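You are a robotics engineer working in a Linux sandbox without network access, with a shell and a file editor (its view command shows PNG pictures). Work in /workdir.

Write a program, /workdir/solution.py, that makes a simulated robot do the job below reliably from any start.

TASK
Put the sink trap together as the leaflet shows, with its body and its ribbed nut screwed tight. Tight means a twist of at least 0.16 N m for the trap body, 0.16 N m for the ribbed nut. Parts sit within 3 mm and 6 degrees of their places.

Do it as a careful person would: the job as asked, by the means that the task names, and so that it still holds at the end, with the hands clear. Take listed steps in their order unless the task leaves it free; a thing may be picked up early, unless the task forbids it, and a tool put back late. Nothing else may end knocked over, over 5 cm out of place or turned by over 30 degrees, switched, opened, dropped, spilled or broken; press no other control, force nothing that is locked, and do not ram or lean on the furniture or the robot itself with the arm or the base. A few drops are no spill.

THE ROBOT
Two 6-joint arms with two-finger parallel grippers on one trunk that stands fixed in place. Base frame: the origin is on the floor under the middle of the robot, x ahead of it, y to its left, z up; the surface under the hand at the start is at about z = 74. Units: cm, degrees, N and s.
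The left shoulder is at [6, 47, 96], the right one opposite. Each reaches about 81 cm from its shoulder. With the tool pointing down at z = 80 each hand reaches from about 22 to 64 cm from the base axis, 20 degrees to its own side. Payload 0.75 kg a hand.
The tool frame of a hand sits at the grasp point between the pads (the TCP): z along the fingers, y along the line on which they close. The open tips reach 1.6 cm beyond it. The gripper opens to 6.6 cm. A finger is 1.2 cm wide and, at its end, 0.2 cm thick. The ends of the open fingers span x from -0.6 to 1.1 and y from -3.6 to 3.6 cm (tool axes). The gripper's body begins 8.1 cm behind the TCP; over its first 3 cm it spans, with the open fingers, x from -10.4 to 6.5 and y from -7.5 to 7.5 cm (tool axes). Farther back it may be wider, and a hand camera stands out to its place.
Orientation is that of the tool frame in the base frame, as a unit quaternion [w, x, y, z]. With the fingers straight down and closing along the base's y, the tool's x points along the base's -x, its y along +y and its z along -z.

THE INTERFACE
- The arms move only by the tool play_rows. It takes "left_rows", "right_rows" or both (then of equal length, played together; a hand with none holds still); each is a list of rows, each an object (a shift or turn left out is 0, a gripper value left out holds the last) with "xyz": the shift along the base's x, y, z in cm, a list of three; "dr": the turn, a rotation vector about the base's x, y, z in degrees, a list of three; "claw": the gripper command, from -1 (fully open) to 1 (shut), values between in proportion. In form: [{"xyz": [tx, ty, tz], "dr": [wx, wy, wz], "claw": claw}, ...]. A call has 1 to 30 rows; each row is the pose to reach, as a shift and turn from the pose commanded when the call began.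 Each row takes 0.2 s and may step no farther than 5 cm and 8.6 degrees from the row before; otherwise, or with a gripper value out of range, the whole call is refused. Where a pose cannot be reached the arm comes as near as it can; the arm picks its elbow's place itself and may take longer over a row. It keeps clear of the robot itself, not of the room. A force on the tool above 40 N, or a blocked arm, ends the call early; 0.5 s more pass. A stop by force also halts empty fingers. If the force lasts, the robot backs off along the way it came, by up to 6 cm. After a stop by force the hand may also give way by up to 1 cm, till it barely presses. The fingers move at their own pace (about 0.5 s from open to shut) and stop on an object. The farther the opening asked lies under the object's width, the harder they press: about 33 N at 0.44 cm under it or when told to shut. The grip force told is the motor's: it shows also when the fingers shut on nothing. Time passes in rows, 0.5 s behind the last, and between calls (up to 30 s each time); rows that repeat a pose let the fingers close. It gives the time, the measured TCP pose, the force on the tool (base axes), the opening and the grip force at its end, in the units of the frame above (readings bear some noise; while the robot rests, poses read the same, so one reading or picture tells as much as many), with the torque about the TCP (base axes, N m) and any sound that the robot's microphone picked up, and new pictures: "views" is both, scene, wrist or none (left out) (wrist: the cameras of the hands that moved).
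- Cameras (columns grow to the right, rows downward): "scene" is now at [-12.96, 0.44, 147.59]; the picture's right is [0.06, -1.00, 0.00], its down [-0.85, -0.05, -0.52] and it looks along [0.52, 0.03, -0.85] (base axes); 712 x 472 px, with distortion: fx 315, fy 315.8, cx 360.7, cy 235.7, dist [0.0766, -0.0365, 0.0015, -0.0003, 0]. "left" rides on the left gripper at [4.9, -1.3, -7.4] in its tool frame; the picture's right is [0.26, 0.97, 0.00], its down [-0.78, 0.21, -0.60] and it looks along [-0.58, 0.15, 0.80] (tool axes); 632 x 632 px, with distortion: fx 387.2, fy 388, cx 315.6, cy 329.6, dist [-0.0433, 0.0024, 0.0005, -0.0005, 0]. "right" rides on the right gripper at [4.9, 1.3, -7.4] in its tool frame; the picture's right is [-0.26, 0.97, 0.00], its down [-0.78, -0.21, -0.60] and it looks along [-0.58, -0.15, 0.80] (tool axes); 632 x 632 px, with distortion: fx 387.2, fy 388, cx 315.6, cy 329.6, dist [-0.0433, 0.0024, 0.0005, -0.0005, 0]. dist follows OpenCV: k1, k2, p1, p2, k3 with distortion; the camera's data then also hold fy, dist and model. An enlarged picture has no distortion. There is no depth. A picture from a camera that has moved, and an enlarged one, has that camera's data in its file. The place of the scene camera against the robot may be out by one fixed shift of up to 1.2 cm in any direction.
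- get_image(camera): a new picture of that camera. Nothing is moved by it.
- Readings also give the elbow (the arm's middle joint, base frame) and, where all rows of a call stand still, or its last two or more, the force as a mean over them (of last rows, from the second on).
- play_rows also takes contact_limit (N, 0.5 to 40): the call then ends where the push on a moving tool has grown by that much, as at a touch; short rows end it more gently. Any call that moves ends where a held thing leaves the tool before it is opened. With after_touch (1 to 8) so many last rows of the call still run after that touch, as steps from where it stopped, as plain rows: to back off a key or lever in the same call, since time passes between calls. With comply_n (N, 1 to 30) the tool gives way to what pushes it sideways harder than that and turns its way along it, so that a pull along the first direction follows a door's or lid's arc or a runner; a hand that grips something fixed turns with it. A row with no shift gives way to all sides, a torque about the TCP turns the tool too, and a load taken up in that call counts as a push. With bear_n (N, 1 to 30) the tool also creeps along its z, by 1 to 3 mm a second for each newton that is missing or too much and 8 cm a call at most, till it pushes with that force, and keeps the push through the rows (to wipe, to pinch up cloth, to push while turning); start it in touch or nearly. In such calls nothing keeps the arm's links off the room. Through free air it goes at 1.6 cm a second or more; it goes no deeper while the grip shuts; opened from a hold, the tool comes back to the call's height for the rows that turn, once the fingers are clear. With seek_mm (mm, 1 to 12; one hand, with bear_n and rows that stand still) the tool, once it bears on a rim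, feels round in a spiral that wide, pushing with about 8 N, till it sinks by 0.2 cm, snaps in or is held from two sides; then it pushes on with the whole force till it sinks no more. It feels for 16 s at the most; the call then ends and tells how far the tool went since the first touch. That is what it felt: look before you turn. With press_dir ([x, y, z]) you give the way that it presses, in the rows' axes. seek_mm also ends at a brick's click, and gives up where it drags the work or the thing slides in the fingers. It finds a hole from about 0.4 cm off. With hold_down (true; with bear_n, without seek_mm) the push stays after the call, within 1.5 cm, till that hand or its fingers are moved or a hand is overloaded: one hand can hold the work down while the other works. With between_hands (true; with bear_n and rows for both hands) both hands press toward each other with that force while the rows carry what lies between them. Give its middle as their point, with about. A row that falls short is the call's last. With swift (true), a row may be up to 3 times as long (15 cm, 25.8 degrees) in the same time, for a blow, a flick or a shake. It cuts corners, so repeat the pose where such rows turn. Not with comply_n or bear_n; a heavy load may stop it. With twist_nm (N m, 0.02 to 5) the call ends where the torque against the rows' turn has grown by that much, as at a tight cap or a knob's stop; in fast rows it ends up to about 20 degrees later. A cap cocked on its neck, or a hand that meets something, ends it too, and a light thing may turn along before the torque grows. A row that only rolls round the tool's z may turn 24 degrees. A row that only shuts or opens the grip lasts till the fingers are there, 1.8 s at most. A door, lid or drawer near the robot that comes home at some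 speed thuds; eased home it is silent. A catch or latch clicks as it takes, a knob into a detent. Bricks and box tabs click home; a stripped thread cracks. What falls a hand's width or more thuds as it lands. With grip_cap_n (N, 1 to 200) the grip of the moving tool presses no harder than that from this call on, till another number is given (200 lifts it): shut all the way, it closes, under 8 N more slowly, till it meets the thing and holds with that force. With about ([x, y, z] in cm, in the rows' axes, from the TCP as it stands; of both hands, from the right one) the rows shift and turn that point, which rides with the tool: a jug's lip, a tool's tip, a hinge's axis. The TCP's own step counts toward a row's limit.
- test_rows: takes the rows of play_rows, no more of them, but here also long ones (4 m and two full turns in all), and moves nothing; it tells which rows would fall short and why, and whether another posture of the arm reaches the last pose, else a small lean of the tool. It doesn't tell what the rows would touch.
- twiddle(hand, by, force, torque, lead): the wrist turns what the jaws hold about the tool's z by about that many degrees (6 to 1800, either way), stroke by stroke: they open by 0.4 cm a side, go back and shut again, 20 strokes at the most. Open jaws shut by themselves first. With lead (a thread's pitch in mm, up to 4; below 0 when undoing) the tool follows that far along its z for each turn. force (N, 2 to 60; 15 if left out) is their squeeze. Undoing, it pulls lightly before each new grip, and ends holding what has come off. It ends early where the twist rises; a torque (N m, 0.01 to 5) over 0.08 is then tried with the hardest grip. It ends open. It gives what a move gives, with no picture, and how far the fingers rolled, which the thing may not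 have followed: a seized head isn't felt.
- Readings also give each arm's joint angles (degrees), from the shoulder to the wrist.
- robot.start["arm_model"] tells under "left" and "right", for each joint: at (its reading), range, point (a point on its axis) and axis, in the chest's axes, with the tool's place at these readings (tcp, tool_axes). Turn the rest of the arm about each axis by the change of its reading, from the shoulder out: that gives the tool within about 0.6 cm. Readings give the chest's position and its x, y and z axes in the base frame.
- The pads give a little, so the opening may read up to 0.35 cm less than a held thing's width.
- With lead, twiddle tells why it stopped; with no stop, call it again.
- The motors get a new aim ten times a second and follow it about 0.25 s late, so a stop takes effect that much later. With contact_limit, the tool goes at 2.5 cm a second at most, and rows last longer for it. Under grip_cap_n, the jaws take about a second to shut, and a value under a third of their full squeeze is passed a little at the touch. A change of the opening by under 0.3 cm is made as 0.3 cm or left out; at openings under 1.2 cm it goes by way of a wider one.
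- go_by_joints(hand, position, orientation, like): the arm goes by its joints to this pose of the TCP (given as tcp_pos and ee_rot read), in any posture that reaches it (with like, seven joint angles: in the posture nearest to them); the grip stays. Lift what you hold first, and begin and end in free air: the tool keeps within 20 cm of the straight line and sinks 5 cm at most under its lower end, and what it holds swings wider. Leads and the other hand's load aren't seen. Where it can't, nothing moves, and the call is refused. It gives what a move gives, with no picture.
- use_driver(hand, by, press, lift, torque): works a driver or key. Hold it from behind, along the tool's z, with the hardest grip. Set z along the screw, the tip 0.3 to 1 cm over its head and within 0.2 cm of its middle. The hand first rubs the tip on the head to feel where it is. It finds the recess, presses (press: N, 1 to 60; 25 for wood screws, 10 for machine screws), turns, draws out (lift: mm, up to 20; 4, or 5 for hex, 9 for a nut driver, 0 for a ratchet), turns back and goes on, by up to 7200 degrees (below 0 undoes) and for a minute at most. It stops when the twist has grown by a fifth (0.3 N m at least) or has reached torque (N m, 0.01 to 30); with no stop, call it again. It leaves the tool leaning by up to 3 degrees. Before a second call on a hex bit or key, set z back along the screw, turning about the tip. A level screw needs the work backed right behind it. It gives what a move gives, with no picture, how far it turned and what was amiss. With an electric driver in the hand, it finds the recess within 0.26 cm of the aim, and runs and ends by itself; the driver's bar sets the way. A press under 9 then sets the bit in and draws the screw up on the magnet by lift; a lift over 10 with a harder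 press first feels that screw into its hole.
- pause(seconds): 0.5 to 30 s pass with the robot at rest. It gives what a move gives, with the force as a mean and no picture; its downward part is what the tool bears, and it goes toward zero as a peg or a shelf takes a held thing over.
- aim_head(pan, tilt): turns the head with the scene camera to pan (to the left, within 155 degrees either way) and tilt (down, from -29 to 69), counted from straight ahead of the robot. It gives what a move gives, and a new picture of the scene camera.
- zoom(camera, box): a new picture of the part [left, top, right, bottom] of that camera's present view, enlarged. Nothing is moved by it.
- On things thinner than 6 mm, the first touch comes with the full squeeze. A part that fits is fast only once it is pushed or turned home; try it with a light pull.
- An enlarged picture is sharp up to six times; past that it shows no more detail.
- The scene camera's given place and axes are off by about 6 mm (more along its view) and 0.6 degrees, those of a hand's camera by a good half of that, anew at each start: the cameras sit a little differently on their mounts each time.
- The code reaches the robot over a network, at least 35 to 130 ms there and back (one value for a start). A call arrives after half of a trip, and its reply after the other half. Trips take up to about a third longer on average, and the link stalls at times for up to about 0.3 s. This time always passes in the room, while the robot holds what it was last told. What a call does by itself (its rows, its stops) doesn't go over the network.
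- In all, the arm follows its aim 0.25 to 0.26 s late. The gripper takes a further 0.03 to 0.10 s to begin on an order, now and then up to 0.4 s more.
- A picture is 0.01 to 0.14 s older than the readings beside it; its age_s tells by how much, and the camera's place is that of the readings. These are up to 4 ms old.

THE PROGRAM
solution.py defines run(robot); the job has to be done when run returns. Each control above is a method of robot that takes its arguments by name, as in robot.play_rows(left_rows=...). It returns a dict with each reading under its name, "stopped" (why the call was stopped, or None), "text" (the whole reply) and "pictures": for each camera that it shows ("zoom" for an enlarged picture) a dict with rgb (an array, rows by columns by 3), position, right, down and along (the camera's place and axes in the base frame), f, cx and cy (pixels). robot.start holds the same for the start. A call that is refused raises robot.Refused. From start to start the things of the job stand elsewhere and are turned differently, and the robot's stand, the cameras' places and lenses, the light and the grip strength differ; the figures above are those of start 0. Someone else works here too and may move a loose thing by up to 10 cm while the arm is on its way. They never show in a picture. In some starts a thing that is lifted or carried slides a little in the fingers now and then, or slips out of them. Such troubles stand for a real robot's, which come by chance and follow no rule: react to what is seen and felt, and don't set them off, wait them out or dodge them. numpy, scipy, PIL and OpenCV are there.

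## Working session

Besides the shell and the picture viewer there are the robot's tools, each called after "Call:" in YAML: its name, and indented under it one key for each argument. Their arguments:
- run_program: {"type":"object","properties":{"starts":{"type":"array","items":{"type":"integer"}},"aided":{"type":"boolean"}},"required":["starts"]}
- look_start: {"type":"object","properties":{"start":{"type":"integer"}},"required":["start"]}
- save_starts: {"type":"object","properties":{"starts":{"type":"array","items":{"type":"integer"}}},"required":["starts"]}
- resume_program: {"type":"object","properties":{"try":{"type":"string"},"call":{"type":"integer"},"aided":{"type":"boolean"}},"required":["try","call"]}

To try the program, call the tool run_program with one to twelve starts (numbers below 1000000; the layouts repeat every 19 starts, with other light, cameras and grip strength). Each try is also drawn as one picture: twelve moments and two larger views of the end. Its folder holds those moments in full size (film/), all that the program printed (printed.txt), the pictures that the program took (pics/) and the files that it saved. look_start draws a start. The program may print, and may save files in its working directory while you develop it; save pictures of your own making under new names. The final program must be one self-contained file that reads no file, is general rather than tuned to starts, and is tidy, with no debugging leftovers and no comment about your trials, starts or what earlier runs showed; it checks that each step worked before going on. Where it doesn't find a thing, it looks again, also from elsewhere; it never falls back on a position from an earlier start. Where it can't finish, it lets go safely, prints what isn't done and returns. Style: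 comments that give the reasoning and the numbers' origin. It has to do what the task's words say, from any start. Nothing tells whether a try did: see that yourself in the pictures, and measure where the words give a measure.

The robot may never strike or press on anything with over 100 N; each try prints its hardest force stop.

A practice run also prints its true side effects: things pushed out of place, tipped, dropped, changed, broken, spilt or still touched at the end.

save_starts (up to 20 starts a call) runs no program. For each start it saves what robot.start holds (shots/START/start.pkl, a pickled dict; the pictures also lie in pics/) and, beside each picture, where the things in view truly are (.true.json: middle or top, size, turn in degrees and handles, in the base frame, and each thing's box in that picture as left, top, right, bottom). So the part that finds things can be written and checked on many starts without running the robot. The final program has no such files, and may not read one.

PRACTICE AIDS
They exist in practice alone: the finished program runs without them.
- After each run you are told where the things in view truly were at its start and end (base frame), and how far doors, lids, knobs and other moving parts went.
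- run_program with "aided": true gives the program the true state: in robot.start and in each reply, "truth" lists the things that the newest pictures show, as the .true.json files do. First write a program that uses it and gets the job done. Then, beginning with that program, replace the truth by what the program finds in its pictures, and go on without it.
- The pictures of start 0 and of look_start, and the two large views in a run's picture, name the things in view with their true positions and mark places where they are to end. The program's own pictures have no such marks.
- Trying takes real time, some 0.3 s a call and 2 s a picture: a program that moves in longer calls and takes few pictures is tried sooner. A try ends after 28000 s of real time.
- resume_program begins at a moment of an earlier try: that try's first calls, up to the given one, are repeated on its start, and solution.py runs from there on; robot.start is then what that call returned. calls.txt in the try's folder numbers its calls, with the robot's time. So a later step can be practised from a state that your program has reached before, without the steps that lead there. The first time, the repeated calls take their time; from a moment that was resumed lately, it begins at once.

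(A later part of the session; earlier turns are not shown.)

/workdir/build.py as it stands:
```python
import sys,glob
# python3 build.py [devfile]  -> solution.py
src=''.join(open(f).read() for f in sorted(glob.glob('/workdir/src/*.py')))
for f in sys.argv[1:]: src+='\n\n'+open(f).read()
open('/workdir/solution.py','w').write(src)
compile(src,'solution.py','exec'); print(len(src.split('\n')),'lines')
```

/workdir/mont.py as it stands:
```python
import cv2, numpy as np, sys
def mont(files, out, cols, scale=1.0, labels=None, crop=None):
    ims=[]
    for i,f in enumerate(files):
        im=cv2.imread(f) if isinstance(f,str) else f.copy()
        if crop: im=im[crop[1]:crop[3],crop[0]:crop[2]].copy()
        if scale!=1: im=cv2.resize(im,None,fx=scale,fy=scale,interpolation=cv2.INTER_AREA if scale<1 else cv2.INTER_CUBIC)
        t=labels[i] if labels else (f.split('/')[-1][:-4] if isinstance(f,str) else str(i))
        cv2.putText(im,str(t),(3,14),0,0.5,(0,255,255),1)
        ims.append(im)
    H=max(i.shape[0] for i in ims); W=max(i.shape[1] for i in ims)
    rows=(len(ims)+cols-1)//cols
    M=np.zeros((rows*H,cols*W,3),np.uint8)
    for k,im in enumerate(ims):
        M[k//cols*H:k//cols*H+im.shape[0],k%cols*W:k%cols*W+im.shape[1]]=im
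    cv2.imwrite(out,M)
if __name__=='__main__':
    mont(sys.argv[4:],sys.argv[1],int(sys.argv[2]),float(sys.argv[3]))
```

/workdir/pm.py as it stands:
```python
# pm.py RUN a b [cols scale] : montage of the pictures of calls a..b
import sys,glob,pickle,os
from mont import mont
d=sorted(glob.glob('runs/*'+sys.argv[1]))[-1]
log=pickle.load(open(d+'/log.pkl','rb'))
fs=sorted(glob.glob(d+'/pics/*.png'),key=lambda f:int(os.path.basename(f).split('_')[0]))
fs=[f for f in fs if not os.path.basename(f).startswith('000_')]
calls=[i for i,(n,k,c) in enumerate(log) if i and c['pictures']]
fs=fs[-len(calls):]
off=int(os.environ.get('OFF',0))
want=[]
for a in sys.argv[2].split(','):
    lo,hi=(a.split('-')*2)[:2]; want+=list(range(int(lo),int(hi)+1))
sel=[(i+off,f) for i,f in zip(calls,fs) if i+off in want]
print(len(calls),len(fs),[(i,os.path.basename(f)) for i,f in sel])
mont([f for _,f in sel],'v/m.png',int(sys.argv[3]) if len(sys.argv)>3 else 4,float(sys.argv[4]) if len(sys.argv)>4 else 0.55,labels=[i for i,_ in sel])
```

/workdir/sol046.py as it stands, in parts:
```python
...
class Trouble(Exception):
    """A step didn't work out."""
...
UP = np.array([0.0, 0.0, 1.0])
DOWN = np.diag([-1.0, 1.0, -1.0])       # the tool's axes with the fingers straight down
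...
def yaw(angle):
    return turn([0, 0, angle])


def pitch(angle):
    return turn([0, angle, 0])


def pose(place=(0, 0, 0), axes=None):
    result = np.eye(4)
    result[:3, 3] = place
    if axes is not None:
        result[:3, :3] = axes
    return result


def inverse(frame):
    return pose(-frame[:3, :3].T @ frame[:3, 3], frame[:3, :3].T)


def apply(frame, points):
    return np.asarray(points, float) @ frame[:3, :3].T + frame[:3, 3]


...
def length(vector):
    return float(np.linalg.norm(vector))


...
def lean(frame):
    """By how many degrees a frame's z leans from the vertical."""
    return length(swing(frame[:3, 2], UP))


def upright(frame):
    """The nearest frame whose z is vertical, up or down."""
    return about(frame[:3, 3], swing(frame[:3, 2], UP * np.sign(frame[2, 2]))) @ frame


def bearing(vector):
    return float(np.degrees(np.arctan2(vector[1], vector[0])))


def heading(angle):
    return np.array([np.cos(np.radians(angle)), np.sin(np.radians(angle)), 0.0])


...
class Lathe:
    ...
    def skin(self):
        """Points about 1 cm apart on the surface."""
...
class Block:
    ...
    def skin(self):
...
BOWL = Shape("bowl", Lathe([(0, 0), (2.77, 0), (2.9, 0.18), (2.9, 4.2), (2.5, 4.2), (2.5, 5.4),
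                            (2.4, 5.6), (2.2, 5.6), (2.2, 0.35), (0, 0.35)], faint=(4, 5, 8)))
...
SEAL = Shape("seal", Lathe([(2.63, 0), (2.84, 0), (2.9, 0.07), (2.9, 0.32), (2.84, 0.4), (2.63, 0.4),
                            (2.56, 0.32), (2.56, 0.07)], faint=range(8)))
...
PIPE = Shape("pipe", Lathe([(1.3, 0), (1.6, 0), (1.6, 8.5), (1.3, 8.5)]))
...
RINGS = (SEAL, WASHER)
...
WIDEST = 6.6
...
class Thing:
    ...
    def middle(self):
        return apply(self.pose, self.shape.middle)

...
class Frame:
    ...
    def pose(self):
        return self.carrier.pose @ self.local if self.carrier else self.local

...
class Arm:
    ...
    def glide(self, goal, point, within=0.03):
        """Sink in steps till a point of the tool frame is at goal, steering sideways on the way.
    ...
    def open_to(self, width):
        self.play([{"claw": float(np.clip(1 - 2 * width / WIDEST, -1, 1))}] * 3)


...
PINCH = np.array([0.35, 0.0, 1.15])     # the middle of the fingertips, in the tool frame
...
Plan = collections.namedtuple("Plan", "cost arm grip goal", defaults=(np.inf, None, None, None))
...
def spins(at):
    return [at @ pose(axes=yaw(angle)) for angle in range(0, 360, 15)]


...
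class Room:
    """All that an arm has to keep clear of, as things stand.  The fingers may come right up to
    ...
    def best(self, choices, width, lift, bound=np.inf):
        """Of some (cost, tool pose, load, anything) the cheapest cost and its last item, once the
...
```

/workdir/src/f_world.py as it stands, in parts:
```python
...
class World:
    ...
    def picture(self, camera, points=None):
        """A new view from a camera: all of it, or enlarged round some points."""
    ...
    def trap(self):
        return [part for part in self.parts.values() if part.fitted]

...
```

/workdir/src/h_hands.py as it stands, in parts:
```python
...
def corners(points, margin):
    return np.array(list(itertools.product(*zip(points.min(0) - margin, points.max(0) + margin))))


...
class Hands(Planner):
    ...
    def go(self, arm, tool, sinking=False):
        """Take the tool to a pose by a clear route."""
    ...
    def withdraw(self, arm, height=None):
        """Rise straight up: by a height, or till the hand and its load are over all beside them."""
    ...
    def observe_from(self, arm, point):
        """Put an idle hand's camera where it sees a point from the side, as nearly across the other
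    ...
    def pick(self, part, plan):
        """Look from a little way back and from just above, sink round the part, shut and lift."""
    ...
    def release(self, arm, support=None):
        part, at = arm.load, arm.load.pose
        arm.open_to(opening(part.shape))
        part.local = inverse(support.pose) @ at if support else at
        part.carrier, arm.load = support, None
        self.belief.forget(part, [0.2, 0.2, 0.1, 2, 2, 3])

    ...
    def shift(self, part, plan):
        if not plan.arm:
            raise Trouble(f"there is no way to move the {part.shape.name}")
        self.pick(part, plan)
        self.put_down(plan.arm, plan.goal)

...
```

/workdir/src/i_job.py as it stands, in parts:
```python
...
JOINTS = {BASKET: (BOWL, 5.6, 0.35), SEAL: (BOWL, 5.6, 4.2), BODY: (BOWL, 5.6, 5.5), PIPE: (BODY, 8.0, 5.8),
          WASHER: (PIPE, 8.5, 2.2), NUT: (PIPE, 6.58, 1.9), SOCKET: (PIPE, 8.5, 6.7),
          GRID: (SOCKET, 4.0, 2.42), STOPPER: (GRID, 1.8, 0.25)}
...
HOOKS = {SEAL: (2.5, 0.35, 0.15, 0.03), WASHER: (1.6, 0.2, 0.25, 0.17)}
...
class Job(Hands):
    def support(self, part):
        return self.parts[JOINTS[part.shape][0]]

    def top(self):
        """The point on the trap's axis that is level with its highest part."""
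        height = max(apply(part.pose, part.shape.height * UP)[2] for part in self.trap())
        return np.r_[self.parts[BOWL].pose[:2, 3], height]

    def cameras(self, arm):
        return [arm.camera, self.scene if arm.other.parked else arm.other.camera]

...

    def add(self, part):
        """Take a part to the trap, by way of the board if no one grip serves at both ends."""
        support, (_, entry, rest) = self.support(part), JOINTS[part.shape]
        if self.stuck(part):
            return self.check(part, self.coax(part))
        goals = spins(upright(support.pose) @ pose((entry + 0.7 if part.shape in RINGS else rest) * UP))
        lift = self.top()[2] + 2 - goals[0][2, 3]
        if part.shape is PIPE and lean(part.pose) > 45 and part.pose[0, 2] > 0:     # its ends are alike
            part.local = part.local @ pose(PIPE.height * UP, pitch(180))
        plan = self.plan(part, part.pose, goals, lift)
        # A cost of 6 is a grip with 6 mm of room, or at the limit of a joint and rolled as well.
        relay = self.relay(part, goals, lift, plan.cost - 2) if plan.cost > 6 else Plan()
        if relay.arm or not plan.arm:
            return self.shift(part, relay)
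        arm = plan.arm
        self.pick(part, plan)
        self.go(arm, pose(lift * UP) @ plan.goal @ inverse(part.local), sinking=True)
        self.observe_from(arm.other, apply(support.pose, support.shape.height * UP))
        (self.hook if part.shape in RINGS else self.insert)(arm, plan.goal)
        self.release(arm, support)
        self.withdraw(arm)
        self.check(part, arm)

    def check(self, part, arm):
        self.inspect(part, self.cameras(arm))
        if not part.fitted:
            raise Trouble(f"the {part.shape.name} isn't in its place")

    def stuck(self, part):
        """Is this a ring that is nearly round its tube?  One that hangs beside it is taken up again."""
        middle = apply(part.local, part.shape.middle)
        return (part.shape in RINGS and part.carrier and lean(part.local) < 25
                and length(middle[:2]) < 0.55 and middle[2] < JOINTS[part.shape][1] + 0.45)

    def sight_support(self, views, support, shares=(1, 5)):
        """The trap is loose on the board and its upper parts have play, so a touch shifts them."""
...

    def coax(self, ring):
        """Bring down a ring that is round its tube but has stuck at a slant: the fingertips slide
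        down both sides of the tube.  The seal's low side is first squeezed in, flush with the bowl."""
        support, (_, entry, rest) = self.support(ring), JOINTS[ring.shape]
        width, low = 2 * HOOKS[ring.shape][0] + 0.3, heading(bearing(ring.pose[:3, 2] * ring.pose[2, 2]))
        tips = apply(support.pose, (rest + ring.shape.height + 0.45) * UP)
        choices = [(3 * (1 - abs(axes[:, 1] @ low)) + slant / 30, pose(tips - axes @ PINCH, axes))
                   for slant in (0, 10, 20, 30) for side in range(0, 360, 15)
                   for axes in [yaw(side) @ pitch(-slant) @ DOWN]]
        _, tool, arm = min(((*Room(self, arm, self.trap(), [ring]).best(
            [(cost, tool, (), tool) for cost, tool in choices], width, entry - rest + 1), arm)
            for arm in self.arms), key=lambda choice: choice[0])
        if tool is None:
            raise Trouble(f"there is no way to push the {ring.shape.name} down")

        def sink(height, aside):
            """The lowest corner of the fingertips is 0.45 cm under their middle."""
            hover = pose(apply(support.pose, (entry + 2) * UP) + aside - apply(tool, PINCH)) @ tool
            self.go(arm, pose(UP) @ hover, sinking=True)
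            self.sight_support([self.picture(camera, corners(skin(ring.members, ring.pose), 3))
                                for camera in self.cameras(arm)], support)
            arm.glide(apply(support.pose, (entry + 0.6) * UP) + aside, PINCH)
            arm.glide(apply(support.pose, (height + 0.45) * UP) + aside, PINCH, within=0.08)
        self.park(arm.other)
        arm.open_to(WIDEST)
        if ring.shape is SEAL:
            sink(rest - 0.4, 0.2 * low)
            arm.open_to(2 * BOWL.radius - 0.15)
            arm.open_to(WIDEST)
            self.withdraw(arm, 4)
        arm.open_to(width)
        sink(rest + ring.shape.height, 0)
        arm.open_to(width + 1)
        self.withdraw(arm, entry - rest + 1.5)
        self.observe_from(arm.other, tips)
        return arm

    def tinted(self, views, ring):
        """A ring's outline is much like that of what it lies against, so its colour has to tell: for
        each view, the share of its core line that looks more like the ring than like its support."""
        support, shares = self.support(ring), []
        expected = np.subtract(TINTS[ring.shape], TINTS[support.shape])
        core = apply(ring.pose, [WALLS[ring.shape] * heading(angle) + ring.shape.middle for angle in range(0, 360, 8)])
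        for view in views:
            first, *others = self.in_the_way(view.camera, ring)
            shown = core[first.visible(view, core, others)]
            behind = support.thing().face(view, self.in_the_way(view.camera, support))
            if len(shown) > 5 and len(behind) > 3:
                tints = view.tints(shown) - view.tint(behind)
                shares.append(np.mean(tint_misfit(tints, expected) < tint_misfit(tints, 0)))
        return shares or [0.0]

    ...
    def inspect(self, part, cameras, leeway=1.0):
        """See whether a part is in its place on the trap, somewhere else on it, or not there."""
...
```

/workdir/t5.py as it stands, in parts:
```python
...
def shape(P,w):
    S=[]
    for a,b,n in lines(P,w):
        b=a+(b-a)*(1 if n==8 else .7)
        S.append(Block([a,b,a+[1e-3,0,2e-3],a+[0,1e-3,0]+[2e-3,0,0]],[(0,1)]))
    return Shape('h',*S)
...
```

Call:
run_program:
  starts: [9,10,11,12,14,15,16,18,19,23,26,27]
  aided: true

```text
start 9: the program ran to its end; ended at 362 s after 215 calls; force stops 0; side effects: none; picture: runs/047_start9/film.png
truly, at the start (base frame, cm): dirt basket middle [48.1, 4.7, 78.2], turned -178.0 degrees; trap seal middle [34.5, 11.5, 75.8], turned -90.0 degrees; inlet pipe middle [37.4, 29.5, 79.0], turned -52.0 degrees; pipe washer middle [34.5, -18.5, 75.9], turned -90.0 degrees; waste socket middle [32.7, -36.1, 76.8], turned -147.0 degrees; waste grid middle [34.9, -7.6, 75.7], turned -120.0 degrees; waste stopper middle [57.3, -32.6, 76.4], turned -66.0 degrees; trap body middle [54.3, 29.3, 77.4], turned -180.0 degrees; ribbed nut middle [31.6, -27.5, 75.9], turned -34.0 degrees; trap bowl middle [47.0, -3.5, 77.6], turned -90.0 degrees; prep board middle [43.0, -3.5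, 74.8], turned -90.0 degrees; leaflet middle [73.1, 5.5, 87.3], turned -92.0 degrees
truly, at the end (base frame, cm): dirt basket middle [31.1, 1.5, 78.6], turned 161.0 degrees; trap seal middle [31.2, 1.5, 79.2], turned -105.0 degrees; inlet pipe middle [37.4, 29.5, 79.0], turned -52.0 degrees; pipe washer middle [34.5, -18.5, 75.9], turned -90.0 degrees; waste socket middle [32.7, -36.1, 76.8], turned -147.0 degrees; waste grid middle [34.9, -7.6, 75.7], turned -120.0 degrees; waste stopper middle [57.3, -32.6, 76.4], turned -66.0 degrees; trap body middle [54.3, 29.3, 77.4], turned -180.0 degrees; ribbed nut middle [31.6, -27.5, 75.9], turned -34.0 degrees
To fit the seal: the seal isn't in its place.
left: [] twists [0.0, 0.0] calls 215 t 362.0 real 416

start 10: the program ran to its end; ended at 445 s after 265 calls; force stops 0; side effects: none; picture: runs/047_start10/film.png
truly, at the start (base frame, cm): dirt basket middle [58.6, 24.2, 78.2], turned -91.0 degrees; trap seal middle [34.5, 11.5, 75.8], turned -90.0 degrees; inlet pipe middle [53.3, 3.0, 79.0], turned -91.0 degrees; pipe washer middle [34.5, -18.5, 75.9], turned -90.0 degrees; waste socket middle [35.5, -41.2, 76.8], turned 149.0 degrees; waste grid middle [34.7, -29.8, 75.7], turned 110.0 degrees; waste stopper middle [49.2, -10.9, 76.4], turned -34.0 degrees; trap body middle [34.1, 25.7, 77.4], turned 136.0 degrees; ribbed nut middle [33.9, -5.3, 75.9], turned -17.0 degrees; trap bowl middle [47.0, -3.5, 77.6], turned -90.0 degrees; prep board middle [43.0, -3.5, 74.8], turned -90.0 degrees; leaflet middle [72.0, -10.3, 87.3], turned -88.0 degrees
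truly, at the end (base frame, cm): dirt basket middle [40.5, 2.6, 78.6], turned -127.0 degrees; trap seal middle [40.5, 2.7, 79.2], turned -83.0 degrees; inlet pipe middle [53.3, 3.0, 79.0], turned -91.0 degrees; pipe washer middle [34.5, -18.5, 75.9], turned -90.0 degrees; waste socket middle [35.5, -41.2, 76.8], turned 148.0 degrees; waste grid middle [34.7, -29.8, 75.7], turned 110.0 degrees; waste stopper middle [49.2, -10.9, 76.4], turned -34.0 degrees; trap body middle [34.1, 25.7, 77.4], turned 136.0 degrees; ribbed nut middle [33.9, -5.3, 75.9], turned -18.0 degrees
To fit the seal: the seal isn't in its place.
To fit the seal: the seal isn't in its place.
left: [] twists [0.0, 0.0] calls 265 t 445.2 real 474

start 11: the program ran to its end; ended at 420 s after 222 calls; force stops 0; side effects: none; picture: runs/047_start11/film.png
truly, at the start (base frame, cm): dirt basket middle [30.4, 18.8, 78.2], turned 14.0 degrees; trap seal middle [29.5, 11.5, 75.8], turned -90.0 degrees; inlet pipe middle [45.9, 7.8, 79.0], turned 69.0 degrees; pipe washer middle [29.5, -18.5, 75.9], turned -90.0 degrees; waste socket middle [45.2, -11.8, 76.8], turned 132.0 degrees; waste grid middle [34.3, -1.3, 75.7], turned 8.0 degrees; waste stopper middle [41.4, -22.5, 76.4], turned -151.0 degrees; trap body middle [55.7, 29.9, 77.2], turned 23.0 degrees; ribbed nut middle [35.0, -31.3, 75.9], turned -108.0 degrees; trap bowl middle [42.0, -3.5, 77.6], turned -90.0 degrees; prep board middle [38.0, -3.5, 74.8], turned -90.0 degrees; leaflet middle [69.1, -2.8, 87.3], turned -93.0 degrees
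truly, at the end (base frame, cm): dirt basket middle [26.6, -8.3, 78.6], turned -150.0 degrees; trap seal middle [26.7, -8.4, 79.2], turned -101.0 degrees; inlet pipe middle [45.9, 7.8, 79.0], turned 69.0 degrees; pipe washer middle [29.5, -18.5, 75.9], turned -90.0 degrees; waste socket middle [45.2, -11.8, 76.8], turned 132.0 degrees; waste grid middle [34.3, -1.3, 75.7], turned 8.0 degrees; waste stopper middle [41.4, -22.5, 76.4], turned -151.0 degrees; trap body middle [55.7, 29.9, 77.2], turned 23.0 degrees; ribbed nut middle [35.0, -31.3, 75.9], turned -108.0 degrees; trap bowl middle [26.7, -8.4, 77.6], turned -136.0 degrees
To fit the seal: the seal isn't in its place.
left: [] twists [0.0, 0.0] calls 222 t 420.1 real 496

start 12: the program ran to its end; ended at 255 s after 158 calls; force stops 0; side effects: none; picture: runs/047_start12/film.png
truly, at the start (base frame, cm): dirt basket middle [57.5, 32.8, 78.2], turned 48.0 degrees; trap seal middle [34.5, 16.5, 75.8], turned -90.0 degrees; inlet pipe middle [54.4, 11.7, 79.0], turned 135.0 degrees; pipe washer middle [34.5, -13.5, 75.9], turned -90.0 degrees; waste socket middle [48.8, -8.8, 76.8], turned 100.0 degrees; waste grid middle [43.2, -40.6, 75.7], turned -14.0 degrees; waste stopper middle [35.7, -20.7, 76.4], turned 91.0 degrees; trap body middle [45.4, 23.2, 77.4], turned 86.0 degrees; ribbed nut middle [48.0, -31.0, 75.9], turned 5.0 degrees; trap bowl middle [47.0, 1.5, 77.6], turned -90.0 degrees; prep board middle [43.0, 1.5, 74.8], turned -90.0 degrees
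truly, at the end (base frame, cm): dirt basket middle [31.2, -0.2, 78.6], turned 9.0 degrees; trap seal middle [31.1, -0.2, 79.8], turned -112.0 degrees; inlet pipe middle [54.4, 11.7, 79.0], turned 135.0 degrees; pipe washer middle [34.5, -13.5, 75.9], turned -90.0 degrees; waste socket middle [48.8, -8.8, 76.8], turned 100.0 degrees; waste grid middle [43.2, -40.6, 75.7], turned -14.0 degrees; waste stopper middle [35.7, -20.7, 76.4], turned 91.0 degrees; trap body middle [45.4, 23.2, 77.4], turned 86.0 degrees; ribbed nut middle [48.0, -31.0, 75.9], turned 5.0 degrees
left: [] twists [0.0, 0.0] calls 158 t 254.9 real 346

start 14: the program ran to its end; ended at 317 s after 185 calls; force stops 0; side effects: none; picture: runs/047_start14/film.png
truly, at the start (base frame, cm): dirt basket middle [40.5, 35.4, 78.2], turned 158.0 degrees; trap seal middle [29.5, 16.5, 75.8], turned -90.0 degrees; inlet pipe middle [42.3, 9.0, 79.0], turned 36.0 degrees; pipe washer middle [29.5, -13.5, 75.9], turned -90.0 degrees; waste socket middle [49.8, -2.9, 76.8], turned 9.0 degrees; waste grid middle [50.9, 8.2, 75.7], turned -179.0 degrees; waste stopper middle [32.7, -40.0, 76.4], turned 39.0 degrees; trap body middle [38.7, 22.7, 77.4], turned -139.0 degrees; ribbed nut middle [38.7, -16.5, 75.9], turned 70.0 degrees; trap bowl middle [42.0, 1.5, 77.6], turned -90.0 degrees; prep board middle [38.0, 1.5, 74.8], turned -90.0 degrees; leaflet middle [67.2, -0.2, 87.3], turned -94.0 degrees
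truly, at the end (base frame, cm): dirt basket middle [25.8, -2.4, 78.6], turned 97.0 degrees; trap seal middle [25.7, -2.5, 79.2], turned -101.0 degrees; inlet pipe middle [42.3, 9.0, 79.0], turned 36.0 degrees; pipe washer middle [29.5, -13.5, 75.9], turned -90.0 degrees; waste socket middle [49.8, -2.9, 76.8], turned 9.0 degrees; waste grid middle [50.9, 8.2, 75.7], turned -179.0 degrees; waste stopper middle [32.7, -40.0, 76.4], turned 39.0 degrees; trap body middle [38.7, 22.7, 77.4], turned -139.0 degrees; ribbed nut middle [38.7, -16.5, 75.9], turned 70.0 degrees
To fit the basket: the basket isn't where it was.
left: [] twists [0.0, 0.0] calls 185 t 317.1 real 376

start 15: the program ran to its end; ended at 267 s after 165 calls; force stops 0; side effects: none; picture: runs/047_start15/film.png
truly, at the start (base frame, cm): dirt basket middle [31.0, 16.2, 78.2], turned -174.0 degrees; trap seal middle [34.5, 6.5, 75.8], turned -90.0 degrees; inlet pipe middle [57.2, 26.0, 79.0], turned -11.0 degrees; pipe washer middle [34.5, -23.5, 75.9], turned -90.0 degrees; waste socket middle [54.7, -19.9, 76.8], turned -40.0 degrees; waste grid middle [46.0, -31.7, 75.7], turned 103.0 degrees; waste stopper middle [41.5, -23.2, 76.4], turned 154.0 degrees; trap body middle [53.8, 14.1, 77.4], turned -36.0 degrees; ribbed nut middle [54.2, -6.2, 75.9], turned 15.0 degrees; trap bowl middle [47.0, -8.5, 77.6], turned -90.0 degrees; prep board middle [43.0, -8.5, 74.8], turned -90.0 degrees; leaflet middle [71.3, -3.4, 87.3], turned -89.0 degrees
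truly, at the end (base frame, cm): dirt basket middle [31.4, -5.0, 78.6], turned 22.0 degrees; trap seal middle [31.4, -4.9, 79.2], turned -96.0 degrees; inlet pipe middle [57.2, 26.0, 79.0], turned -11.0 degrees; pipe washer middle [34.5, -23.5, 75.9], turned -90.0 degrees; waste socket middle [54.7, -19.9, 76.8], turned -40.0 degrees; waste grid middle [46.0, -31.7, 75.7], turned 103.0 degrees; waste stopper middle [41.5, -23.2, 76.4], turned 154.0 degrees; trap body middle [53.8, 14.1, 77.4], turned -36.0 degrees; ribbed nut middle [54.2, -6.2, 75.9], turned 15.0 degrees; sugar pot middle [45.5, 66.7, 76.6], turned -125.0 degrees; trap bowl middle [31.4, -4.9, 77.6], turned 62.0 degrees
left: [] twists [0.0, 0.0] calls 165 t 267.2 real 358

start 16: the program ran to its end; ended at 385 s after 223 calls; force stops 0; side effects: none; picture: runs/047_start16/film.png
truly, at the start (base frame, cm): dirt basket middle [45.6, 31.3, 78.2], turned 41.0 degrees; trap seal middle [44.5, 16.5, 75.8], turned -90.0 degrees; inlet pipe middle [67.5, 34.6, 79.0], turned 130.0 degrees; pipe washer middle [44.5, -13.5, 75.9], turned -90.0 degrees; waste socket middle [44.9, -31.9, 76.8], turned 170.0 degrees; waste grid middle [62.1, -11.5, 75.7], turned -23.0 degrees; waste stopper middle [51.6, -19.5, 76.4], turned 52.0 degrees; trap body middle [56.5, 21.9, 77.4], turned 16.0 degrees; ribbed nut middle [43.7, -3.2, 75.9], turned 165.0 degrees; prep board middle [53.0, 1.5, 74.8], turned -90.0 degrees; trap bowl middle [57.0, 1.5, 77.6], turned -90.0 degrees
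truly, at the end (base frame, cm): dirt basket middle [40.9, 5.6, 78.6], turned -139.0 degrees; trap seal middle [40.9, 5.6, 79.2], turned -102.0 degrees; inlet pipe middle [67.5, 34.6, 79.0], turned 130.0 degrees; pipe washer middle [44.5, -13.5, 75.9], turned -90.0 degrees; waste socket middle [44.9, -31.9, 76.8], turned 170.0 degrees; waste grid middle [62.1, -11.5, 75.7], turned -23.0 degrees; waste stopper middle [51.6, -19.5, 76.4], turned 52.0 degrees; trap body middle [56.5, 21.9, 77.4], turned 16.0 degrees; ribbed nut middle [43.7, -3.2, 75.9], turned 165.0 degrees
To fit the seal: the seal isn't in its place.
left: [] twists [0.0, 0.0] calls 223 t 385.4 real 429

start 18: the program ran to its end; ended at 369 s after 220 calls; force stops 0; side effects: none; picture: runs/047_start18/film.png
truly, at the start (base frame, cm): dirt basket middle [39.2, 34.9, 78.2], turned -110.0 degrees; trap seal middle [34.5, 11.5, 75.8], turned -90.0 degrees; inlet pipe middle [38.9, 2.1, 79.0], turned -39.0 degrees; pipe washer middle [34.5, -18.5, 75.9], turned -90.0 degrees; waste socket middle [45.3, 10.1, 76.8], turned -109.0 degrees; waste grid middle [50.2, -40.5, 75.7], turned -171.0 degrees; waste stopper middle [36.9, -34.7, 76.4], turned -90.0 degrees; trap body middle [44.0, 22.2, 77.4], turned 13.0 degrees; ribbed nut middle [47.5, -21.4, 75.9], turned 7.0 degrees; trap bowl middle [47.0, -3.5, 77.6], turned -90.0 degrees; prep board middle [43.0, -3.5, 74.8], turned -90.0 degrees; leaflet middle [73.3, 4.1, 87.3], turned -85.0 degrees
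truly, at the end (base frame, cm): dirt basket middle [31.2, -3.8, 78.6], turned 69.0 degrees; trap seal middle [31.2, -3.8, 79.2], turned -103.0 degrees; inlet pipe middle [38.9, 2.1, 79.0], turned -39.0 degrees; pipe washer middle [34.5, -18.5, 75.9], turned -90.0 degrees; waste socket middle [45.3, 10.1, 76.8], turned -109.0 degrees; waste grid middle [50.2, -40.5, 75.7], turned -171.0 degrees; waste stopper middle [36.9, -34.7, 76.4], turned -90.0 degrees; trap body middle [44.0, 22.2, 77.4], turned 13.0 degrees; ribbed nut middle [47.5, -21.4, 75.9], turned 7.0 degrees
To fit the seal: the seal isn't in its place.
left: [] twists [0.0, 0.0] calls 220 t 369.0 real 424

start 19: the program ran to its end; ended at 250 s after 158 calls; force stops 0; side effects: none; picture: runs/047_start19/film.png
truly, at the start (base frame, cm): dirt basket middle [37.0, 23.5, 78.2], turned -110.0 degrees; trap seal middle [29.5, 11.5, 75.8], turned -90.0 degrees; inlet pipe middle [50.6, 2.9, 79.0], turned 33.0 degrees; pipe washer middle [29.5, -18.5, 75.9], turned -90.0 degrees; waste socket middle [49.8, -4.6, 76.8], turned 69.0 degrees; waste grid middle [39.1, -20.7, 75.7], turned 122.0 degrees; waste stopper middle [40.8, -41.9, 76.4], turned 60.0 degrees; trap body middle [37.2, 7.7, 77.4], turned -85.0 degrees; ribbed nut middle [48.6, -31.0, 75.9], turned 177.0 degrees; trap bowl middle [42.0, -3.5, 77.6], turned -90.0 degrees; prep board middle [38.0, -3.5, 74.8], turned -90.0 degrees; leaflet middle [67.9, 5.2, 87.3], turned -92.0 degrees
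truly, at the end (base frame, cm): dirt basket middle [25.9, -2.3, 78.6], turned 67.0 degrees; trap seal middle [26.0, -2.3, 79.2], turned -116.0 degrees; inlet pipe middle [50.6, 2.9, 79.0], turned 33.0 degrees; pipe washer middle [29.5, -18.5, 75.9], turned -90.0 degrees; waste socket middle [49.8, -4.6, 76.8], turned 70.0 degrees; waste grid middle [39.1, -20.7, 75.7], turned 122.0 degrees; waste stopper middle [40.8, -41.9, 76.4], turned 60.0 degrees; trap body middle [37.2, 7.7, 77.4], turned -85.0 degrees; ribbed nut middle [48.6, -31.0, 75.9], turned 177.0 degrees
left: [] twists [0.0, 0.0] calls 158 t 250.2 real 332

start 23: the program ran to its end; ended at 297 s after 167 calls; force stops 0; side effects: none; picture: runs/047_start23/film.png
truly, at the start (base frame, cm): dirt basket middle [37.0, 33.3, 78.2], turned -107.0 degrees; trap seal middle [34.5, 16.5, 75.8], turned -90.0 degrees; inlet pipe middle [43.1, 10.2, 79.0], turned -158.0 degrees; pipe washer middle [34.5, -13.5, 75.9], turned -90.0 degrees; waste socket middle [51.7, -26.4, 76.8], turned 170.0 degrees; waste grid middle [34.0, 1.4, 75.7], turned 83.0 degrees; waste stopper middle [53.9, -8.9, 76.4], turned -10.0 degrees; trap body middle [56.1, 31.9, 77.4], turned 51.0 degrees; ribbed nut middle [44.0, -41.9, 75.8], turned -58.0 degrees; trap bowl middle [47.0, 1.5, 77.6], turned -90.0 degrees; prep board middle [43.0, 1.5, 74.8], turned -90.0 degrees; leaflet middle [72.1, 0.4, 87.3], turned -87.0 degrees
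truly, at the end (base frame, cm): dirt basket middle [42.3, -3.2, 78.6], turned 11.0 degrees; trap seal middle [42.3, -3.3, 79.2], turned 56.0 degrees; inlet pipe middle [43.1, 10.2, 79.0], turned -158.0 degrees; pipe washer middle [34.5, -13.5, 75.9], turned -90.0 degrees; waste socket middle [51.7, -26.4, 76.8], turned 171.0 degrees; waste grid middle [34.0, 1.4, 75.7], turned 83.0 degrees; waste stopper middle [53.9, -8.9, 76.4], turned -10.0 degrees; trap body middle [56.1, 31.9, 77.4], turned 51.0 degrees; ribbed nut middle [44.0, -41.9, 75.8], turned -58.0 degrees
left: [] twists [0.0, 0.0] calls 167 t 296.7 real 372

start 26: the program ran to its end; ended at 383 s after 220 calls; force stops 0; side effects: none; picture: runs/047_start26/film.png
truly, at the start (base frame, cm): dirt basket middle [42.5, 31.5, 78.2], turned -172.0 degrees; trap seal middle [29.5, 16.5, 75.8], turned -90.0 degrees; inlet pipe middle [31.1, 6.2, 79.0], turned -109.0 degrees; pipe washer middle [29.5, -13.5, 75.9], turned -90.0 degrees; waste socket middle [41.6, -7.5, 76.8], turned -117.0 degrees; waste grid middle [46.1, -27.4, 75.7], turned -132.0 degrees; waste stopper middle [34.8, -24.7, 76.4], turned -126.0 degrees; trap body middle [51.2, 38.6, 77.4], turned 83.0 degrees; ribbed nut middle [30.3, -39.1, 75.9], turned 147.0 degrees; trap bowl middle [42.0, 1.5, 77.6], turned -90.0 degrees; prep board middle [38.0, 1.5, 74.8], turned -90.0 degrees; leaflet middle [66.5, -8.0, 87.3], turned -92.0 degrees
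truly, at the end (base frame, cm): dirt basket middle [26.1, -3.2, 78.6], turned -71.0 degrees; trap seal middle [26.2, -3.2, 79.2], turned -105.0 degrees; inlet pipe middle [31.1, 6.2, 79.0], turned -109.0 degrees; pipe washer middle [29.5, -13.5, 75.9], turned -90.0 degrees; waste socket middle [41.6, -7.5, 76.8], turned -117.0 degrees; waste grid middle [46.1, -27.4, 75.7], turned -132.0 degrees; waste stopper middle [34.8, -24.7, 76.4], turned -126.0 degrees; trap body middle [51.2, 38.6, 77.4], turned 83.0 degrees; ribbed nut middle [30.3, -39.1, 75.9], turned 147.0 degrees
To fit the seal: the seal isn't in its place.
left: [] twists [0.0, 0.0] calls 220 t 383.0 real 406

start 27: the program ran to its end; ended at 255 s after 157 calls; force stops 0; side effects: none; picture: runs/047_start27/film.png
truly, at the start (base frame, cm): dirt basket middle [55.6, 32.2, 78.2], turned -7.0 degrees; trap seal middle [39.5, 6.5, 75.8], turned -90.0 degrees; inlet pipe middle [63.1, 26.5, 79.0], turned -12.0 degrees; pipe washer middle [39.5, -23.5, 75.9], turned -90.0 degrees; waste socket middle [48.3, -40.4, 76.8], turned -122.0 degrees; waste grid middle [38.1, -46.3, 75.7], turned 115.0 degrees; waste stopper middle [38.3, -29.0, 76.4], turned 114.0 degrees; trap body middle [50.8, 0.7, 77.4], turned -22.0 degrees; ribbed nut middle [37.6, -12.6, 75.9], turned -58.0 degrees; prep board middle [48.0, -8.5, 74.8], turned -90.0 degrees; trap bowl middle [52.0, -8.5, 77.6], turned -90.0 degrees
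truly, at the end (base frame, cm): dirt basket middle [36.5, -2.3, 78.6], turned -53.0 degrees; trap seal middle [36.4, -2.3, 79.2], turned -95.0 degrees; inlet pipe middle [63.1, 26.5, 79.0], turned -12.0 degrees; pipe washer middle [39.5, -23.5, 75.9], turned -90.0 degrees; waste socket middle [48.3, -40.4, 76.8], turned -122.0 degrees; waste grid middle [38.1, -46.3, 75.7], turned 116.0 degrees; waste stopper middle [38.3, -29.0, 76.4], turned 114.0 degrees; trap body middle [50.8, 0.7, 77.4], turned -22.0 degrees; ribbed nut middle [37.6, -12.6, 75.9], turned -57.0 degrees
left: [] twists [0.0, 0.0] calls 157 t 254.7 real 342
```

```bash
cd /workdir; for s in 9 10 11 12 14 15 16 18 19 23 26 27; do echo "--$s"; grep -v "^     m " runs/047_start$s/out.txt | sed -n '/== fit the seal/,$p' | grep -v "glide\|held\|pick\|==\|TROUBLE" | awk '/aim/{a=$0;next} {if(a)print a; a=""; print}' | cut -c1-130; done
```

```text
--9
   aim 148 [-0.02  0.03  5.57] lean 9.3 seal[31.3, 1.6] t9 z79.7 bowl[31.3, 1.6] t0 z74.8
  inspect 152 seal True False [0.02 0.01 4.74] lean 10.3 seal[31.3, 1.6] t10 z78.8 bowl[31.3, 1.6] t0 z74.8
  inspect 172 seal True False [0.03 0.01 4.75] lean 10.3 seal[31.3, 1.6] t10 z78.8 bowl[31.3, 1.6] t0 z74.8
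  inspect 212 seal True True [ 0.05 -0.01  4.2 ] lean 0.2 seal[31.2, 1.5] t0 z79.0 bowl[31.2, 1.5] t0 z74.8
--10
   aim 149 [0.08 0.05 5.46] lean 9.1 seal[40.4, 2.6] t9 z79.6 bowl[40.3, 2.7] t0 z74.8
  inspect 153 seal True False [0.02 0.01 4.99] lean 15.6 seal[40.3, 2.7] t16 z78.7 bowl[40.3, 2.7] t0 z74.8
  inspect 172 seal True False [ 0.01 -0.01  4.97] lean 15.3 seal[40.3, 2.7] t16 z78.7 bowl[40.3, 2.7] t0 z74.8
  inspect 207 seal True False [-0.01 -0.01  4.89] lean 13.6 seal[40.5, 2.7] t14 z78.9 bowl[40.4, 2.6] t0 z74.8
  inspect 226 seal True False [-0.02 -0.01  4.9 ] lean 13.6 seal[40.5, 2.7] t14 z78.9 bowl[40.4, 2.6] t0 z74.8
  inspect 262 seal True True [-0.03  0.03  4.2 ] lean 0.1 seal[40.5, 2.7] t0 z79.0 bowl[40.5, 2.7] t0 z74.8
--11
  search 127 **body
   aim 156 [-0.07  0.01  5.43] lean 9.7 seal[26.7, -8.3] t10 z79.5 bowl[26.7, -8.4] t0 z74.8
  inspect 160 seal True False [-0.01  0.03  4.85] lean 11.3 seal[26.7, -8.4] t11 z79.0 bowl[26.7, -8.4] t0 z74.8
  search 174 **body
  inspect 181 seal True False [-0.01  0.02  4.85] lean 11.3 seal[26.7, -8.4] t11 z79.0 bowl[26.7, -8.4] t0 z74.8
  inspect 219 seal True True [0.04 0.02 4.2 ] lean 0.2 seal[26.7, -8.4] t0 z79.0 bowl[26.7, -8.4] t0 z74.8
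--12
   aim 152 [-0.05  0.02  5.44] lean 9.2 seal[31.1, -0.1] t9 z79.6 bowl[31.1, -0.2] t0 z74.8
  inspect 156 seal True True [ 0.02 -0.07  4.3 ] lean 2.2 seal[31.1, -0.2] t11 z78.9 bowl[31.1, -0.2] t0 z74.8
--14
   aim 178 [-0.05 -0.02  5.4 ] lean 8.9 seal[25.7, -2.5] t9 z79.5 bowl[25.8, -2.5] t0 z74.8
  inspect 182 seal True True [0.02 0.03 4.25] lean 1.2 seal[25.7, -2.5] t0 z79.0 bowl[25.8, -2.5] t0 z74.8
--15
   aim 158 [ 0.08 -0.04  5.44] lean 9.4 seal[31.5, -5.0] t9 z79.6 bowl[31.4, -4.9] t0 z74.8
  inspect 162 seal True True [0.02 0.04 4.18] lean 0.2 seal[31.4, -4.9] t0 z79.0 bowl[31.4, -4.9] t0 z74.8
--16
   aim 155 [-0.02 -0.04  5.49] lean 9.5 seal[40.8, 5.5] t10 z79.6 bowl[40.8, 5.5] t0 z74.8
  inspect 159 seal True False [ 0.03 -0.01  4.83] lean 10.3 seal[40.8, 5.5] t11 z78.9 bowl[40.8, 5.5] t0 z74.8
  inspect 180 seal True False [ 0.01 -0.04  4.85] lean 10.4 seal[40.8, 5.5] t11 z78.9 bowl[40.8, 5.5] t0 z74.8
  inspect 219 seal True True [0.03 0.04 4.17] lean 1.9 seal[40.9, 5.6] t0 z79.0 bowl[40.9, 5.6] t0 z74.8
--18
   aim 156 [-0.01  0.05  5.34] lean 9.6 seal[31.2, -3.4] t10 z79.4 bowl[31.2, -3.5] t0 z74.8
  inspect 160 seal True False [0.03 0.01 4.71] lean 10.4 seal[31.2, -3.5] t10 z78.8 bowl[31.2, -3.5] t0 z74.8
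  inspect 179 seal True False [ 0.04 -0.02  4.59] lean 3.1 seal[31.2, -3.5] t10 z78.8 bowl[31.2, -3.5] t0 z74.8
  inspect 216 seal True True [ 0.04 -0.01  4.2 ] lean 0.8 seal[31.2, -3.8] t0 z79.0 bowl[31.2, -3.8] t0 z74.8
--19
   aim 152 [-0.05  0.03  5.6 ] lean 9.4 seal[25.9, -2.3] t10 z79.7 bowl[25.9, -2.4] t0 z74.8
  inspect 156 seal True True [0.04 0.04 4.21] lean 0.2 seal[26.0, -2.3] t0 z79.0 bowl[25.9, -2.4] t0 z74.8
--23
   aim 159 [-0.09 -0.04  5.4 ] lean 9.5 seal[42.4, -3.2] t9 z79.6 bowl[42.4, -3.3] t0 z74.8
  inspect 163 seal True True [-0.01 -0.05  4.19] lean 0.6 seal[42.3, -3.3] t0 z79.0 bowl[42.4, -3.3] t0 z74.8
--26
   aim 150 [-0.    0.01  5.47] lean 9.5 seal[26.2, -3.2] t10 z79.6 bowl[26.2, -3.2] t0 z74.8
  inspect 154 seal True False [ 0.02 -0.    4.81] lean 10.7 seal[26.2, -3.2] t11 z78.8 bowl[26.2, -3.2] t0 z74.8
  inspect 175 seal True False [0.03 0.03 4.8 ] lean 10.7 seal[26.2, -3.2] t11 z78.8 bowl[26.2, -3.2] t0 z74.8
  inspect 216 seal True True [0.05 0.   4.2 ] lean 0.3 seal[26.2, -3.2] t0 z79.0 bowl[26.1, -3.2] t0 z74.8
--27
   aim 151 [-0.03  0.02  5.32] lean 9.3 seal[36.4, -2.3] t9 z79.4 bowl[36.4, -2.3] t0 z74.8
  inspect 155 seal True True [0.01 0.01 4.21] lean 0.7 seal[36.4, -2.3] t0 z79.0 bowl[36.4, -2.3] t0 z74.8
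```

```bash
cd /workdir; grep -v "^     m " runs/047_start10/out.txt | sed -n '/== fit the seal (again/,$p' | cut -c1-250;  grep -v "^     m " runs/047_start9/out.txt | sed -n '/== fit the seal (again/,$p' | cut -c1-250; grep "bowl" runs/047_start10/out.txt | sed -n '/ m 17[3-9]/,/inspect 207/p' | cut -c1-120; grep -h "search\|TROUBLE\|!!" runs/047_start11/out.txt | cut -c1-250; python3 pm.py 047_start12 155-156 4 0.55
```

```text
== fit the seal (again)  t 249.3 n 160 (call 160)
  inspect 172 seal True False [ 0.01 -0.01  4.97] lean 15.3 seal[40.3, 2.7] t16 z78.7 bowl[40.3, 2.7] t0 z74.8
    glide 183 True -1,3,-226(|3) -9,2,-145(-2|3) 9,2,-75(-13|3) 2,1,-56(-2|3) 3,3,-30(-3|4) 6,2,-3(-5|3)
    glide 187 True 6,0,-198(|3) -5,1,-111(-13|3) 4,1,-74(-5|3) 6,1,-41(-9|3) 11,1,2(-27|3)
    glide 198 True -15,-2,-226(|3) 4,-1,-134(-16|4) 12,-1,-66(-30|3) 20,-1,-32(-38|2) 26,4,0(-46|1)
    glide 202 True 26,3,-115(|1) 11,7,-79(-35|3) 3,8,-41(-41|2) -8,9,-20(-37|2) -18,8,-6(-31|3)
  inspect 207 seal True False [-0.01 -0.01  4.89] lean 13.6 seal[40.5, 2.7] t14 z78.9 bowl[40.4, 2.6] t0 z74.8
  TROUBLE 207 the seal isn't in its place
== fit the seal (again)  t 345.4 n 214 (call 214)
  inspect 226 seal True False [-0.02 -0.01  4.9 ] lean 13.6 seal[40.5, 2.7] t14 z78.9 bowl[40.4, 2.6] t0 z74.8
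    glide 236 True 6,-21,-226(|3) -1,23,-132(-14|3) 6,11,-81(-13|4) 14,-8,-29(-32|2) 19,-7,-2(-35|2)
    glide 242 True 18,-8,-197(|2) 9,-10,-118(-35|2) -12,-1,-80(-25|4) -8,-1,-58(-15|3) -1,-2,-31(-17|3) -5,1,-15(-8|3) -0,0,18(-26|3)
    glide 254 True -5,-1,-240(|4) -9,-3,-145(1|4) 10,-1,-77(-9|3) 8,-3,-45(-10|3) 6,-0,-20(-10|3) 6,3,-1(-9|5)
    glide 257 True 6,2,-116(|5) 9,9,-73(-6|4) 18,4,-18(-32|2) 18,5,-1(-32|3)
  inspect 262 seal True True [-0.03  0.03  4.2 ] lean 0.1 seal[40.5, 2.7] t0 z79.0 bowl[40.5, 2.7] t0 z74.8
== fit the seal (again)  t 251.7 n 159 (call 159)
  inspect 172 seal True False [0.03 0.01 4.75] lean 10.3 seal[31.3, 1.6] t10 z78.8 bowl[31.3, 1.6] t0 z74.8
    glide 185 True -8,-6,-241(|4) -1,-2,-138(-3|4) 4,-2,-91(5|3) 1,-1,-50(1|4) 9,-1,-13(-12|3) 5,-1,-8(-3|3) 8,-1,17(-17|2)
    glide 190 True 8,-1,-178(|2) 2,-0,-109(-14|3) -4,0,-69(-11|3) -8,-0,-48(-4|3) -3,2,-24(-3|4) -1,2,-4(1|3)
    glide 202 True -10,-18,-242(|3) 15,-13,-117(-27|1) 24,6,-63(-34|2) 20,4,-32(-39|1) 16,-1,-9(-38|2) 12,-1,5(-39|2)
    glide 207 True 12,-1,-110(|2) 1,-3,-87(-18|3) -3,-5,-41(-29|2) -16,-3,-24(-21|3) -24,-2,-15(-6|3) -20,-2,4(-11|4)
  inspect 212 seal True True [ 0.05 -0.01  4.2 ] lean 0.2 seal[31.2, 1.5] t0 z79.0 bowl[31.2, 1.5] t0 z74.8
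     m 178 left bowl + 0.79/47 [-0.01  0.02  0.  ] rot 0.1 lean 0.4 [40.37  2.86 74.84]
     m 178 scene bowl + 0.84/34 [ 0.01 -0.05  0.  ] rot 0.1 lean 0.5 [40.37  2.82 74.84]
     m 194 left bowl + 0.78/47 [0.06 0.04 0.  ] rot 0.1 lean 0.5 [40.43  2.85 74.84]
     m 194 scene bowl + 0.84/36 [-0. -0.  0.] rot 0.1 lean 0.5 [40.43  2.85 74.84]
     m 207 left bowl + 0.85/37 [ 0.09 -0.04  0.  ] rot 0.1 lean 0.5 [40.52  2.81 74.84]
     m 207 right bowl + 0.67/37 [-0.01  0.01  0.  ] rot 0.1 lean 0.5 [40.51  2.82 74.85]
  inspect 207 seal True False [-0.01 -0.01  4.89] lean 13.6 seal[40.5, 2.7] t14 z78.9 bowl[40.4, 2.6] t0 z74.8
  search 11 bowl[43.96 -3.65] l0 bask[31.98 18.73] l0 seal[31.   11.36] l1 **body pipe[48.44  7.92] l0 wash[ 31.74 -18.76] l2 nut[ 36.66 -31.54] l0 sock[ 46.91 -11.97] l0 grid[36.59 -1.31] l0 stop[ 43.61 -22.76] l0
  search 34 **body pipe[45.25  8.01] l0 grid[33.87 -1.52] l0
  search 39 **body
  search 73 **body
  search 78 **body
  search 127 **body
  TROUBLE 160 the seal isn't in its place
  search 174 **body
60 60 [(155, '181_zoom.png'), (156, '182_zoom.png')]
```

View /workdir/v/m.png

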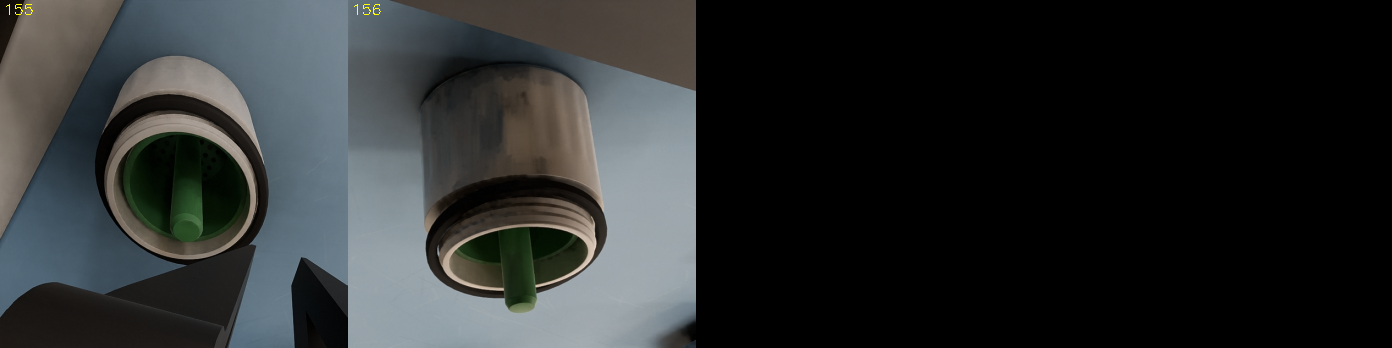

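```bash
cd /workdir; python3 - <<'E'
s=open('src/i_job.py').read()
a=s.index("    def add(self, part):"); b=s.index("    def stuck(self, part):")
s=s[:a]+'''    def add(self, part):
        """Take a part to the trap, by way of the board if no one grip serves at both ends."""
        support, (_, entry, rest) = self.support(part), JOINTS[part.shape]
        if not self.stuck(part):
            goals = spins(upright(support.pose) @ pose((entry + 0.7 if part.shape in RINGS else rest) * UP))
            lift = self.top()[2] + 2 - goals[0][2, 3]
            if part.shape is PIPE and lean(part.pose) > 45 and part.pose[0, 2] > 0:     # its ends are alike
                part.local = part.local @ pose(PIPE.height * UP, pitch(180))
            plan = self.plan(part, part.pose, goals, lift)
            # A cost of 6 is a grip with 6 mm of room, or at the limit of a joint and rolled as well.
            relay = self.relay(part, goals, lift, plan.cost - 2) if plan.cost > 6 else Plan()
            if relay.arm or not plan.arm:
                return self.shift(part, relay)
            arm = plan.arm
            self.pick(part, plan)
            self.go(arm, pose(lift * UP) @ plan.goal @ inverse(part.local), sinking=True)
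            self.observe_from(arm.other, apply(support.pose, support.shape.height * UP))
            (self.hook if part.shape in RINGS else self.insert)(arm, plan.goal)
            self.release(arm, support)
            self.withdraw(arm)
            self.inspect(part, self.cameras(arm))
        # A seal that has stuck on the thread may look like one that is down, so it is always pushed.
        if self.stuck(part) and (part.shape is SEAL or not part.fitted):
            self.coax(part)
        if not part.fitted:
            raise Trouble(f"the {part.shape.name} isn't in its place")

'''+s[b:]
a=s.index("    def coax(self, ring):"); b=s.index("    def tinted(self, views, ring):")
s=s[:a]+'''    def coax(self, ring):
        """Bring down a ring that has stuck at a slant: the fingertips slide down both sides of the
        tube, one of them onto the ring's high side."""
        support, (_, entry, rest) = self.support(ring), JOINTS[ring.shape]
        width, low = 2 * HOOKS[ring.shape][0] + 0.2, heading(bearing(ring.pose[:3, 2]))
        tips = apply(support.pose, (rest + ring.shape.height + 0.45) * UP)
        tools = [pose(tips - axes @ PINCH, axes) for slant in (10, 20, 30) for side in range(0, 360, 15)
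                 for axes in [yaw(side) @ pitch(-slant) @ DOWN]]
        choices = [(min(lean(ring.local) / 3, 3) * (1 - abs(tool[:3, 1] @ low)) + 2 * (1 + tool[2, 2]), tool, (), tool)
                   for tool in tools]
        under = [part for part in self.trap() if part is not ring]
        _, tool, arm = min(((*Room(self, arm, under, [ring]).best(choices, width, entry - rest + 1), arm)
                            for arm in self.arms), key=lambda choice: choice[0])
        if tool is None:
            raise Trouble(f"there is no way to push the {ring.shape.name} down")

        def sink(height, aside):
            """The lowest corner of the fingertips is 0.45 cm under their middle."""
            self.go(arm, pose(apply(support.pose, (entry + 2.5) * UP) + aside - tips) @ tool, sinking=True)
            self.sight_support([self.picture(camera, corners(skin(ring.members, ring.pose), 3))
                                for camera in self.cameras(arm)], support)
            arm.glide(apply(support.pose, (entry + 0.6) * UP) + aside, PINCH)
            arm.glide(apply(support.pose, (height + 0.45) * UP) + aside, PINCH, within=0.06)
            arm.open_to(min(arm.width, width) if height > rest else 2 * BOWL.radius - 0.15)
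        if arm.other.parked:
            self.observe_from(arm.other, tips)
        if ring.shape is SEAL and length(ring.local[:2, 3]) > 0.15:
            # Its high side lies on the rim; it comes off that once the low side is flush with the bowl.
            arm.open_to(WIDEST)
            sink(rest - 0.4, 0.2 * low)
            arm.open_to(2 * BOWL.radius - 0.15)
            arm.open_to(WIDEST)
            self.withdraw(arm, 4)
        arm.open_to(width)
        sink(rest + ring.shape.height, 0.04 * low)
        arm.open_to(width + 1.2)
        self.withdraw(arm, entry - rest + 1.5)
        self.inspect(ring, self.cameras(arm))

'''.replace("""            arm.open_to(min(arm.width, width) if height > rest else 2 * BOWL.radius - 0.15)\n""","")+s[b:]
open('src/i_job.py','w').write(s)
E
python3 build.py rec.py
```

```text
2198 lines
```

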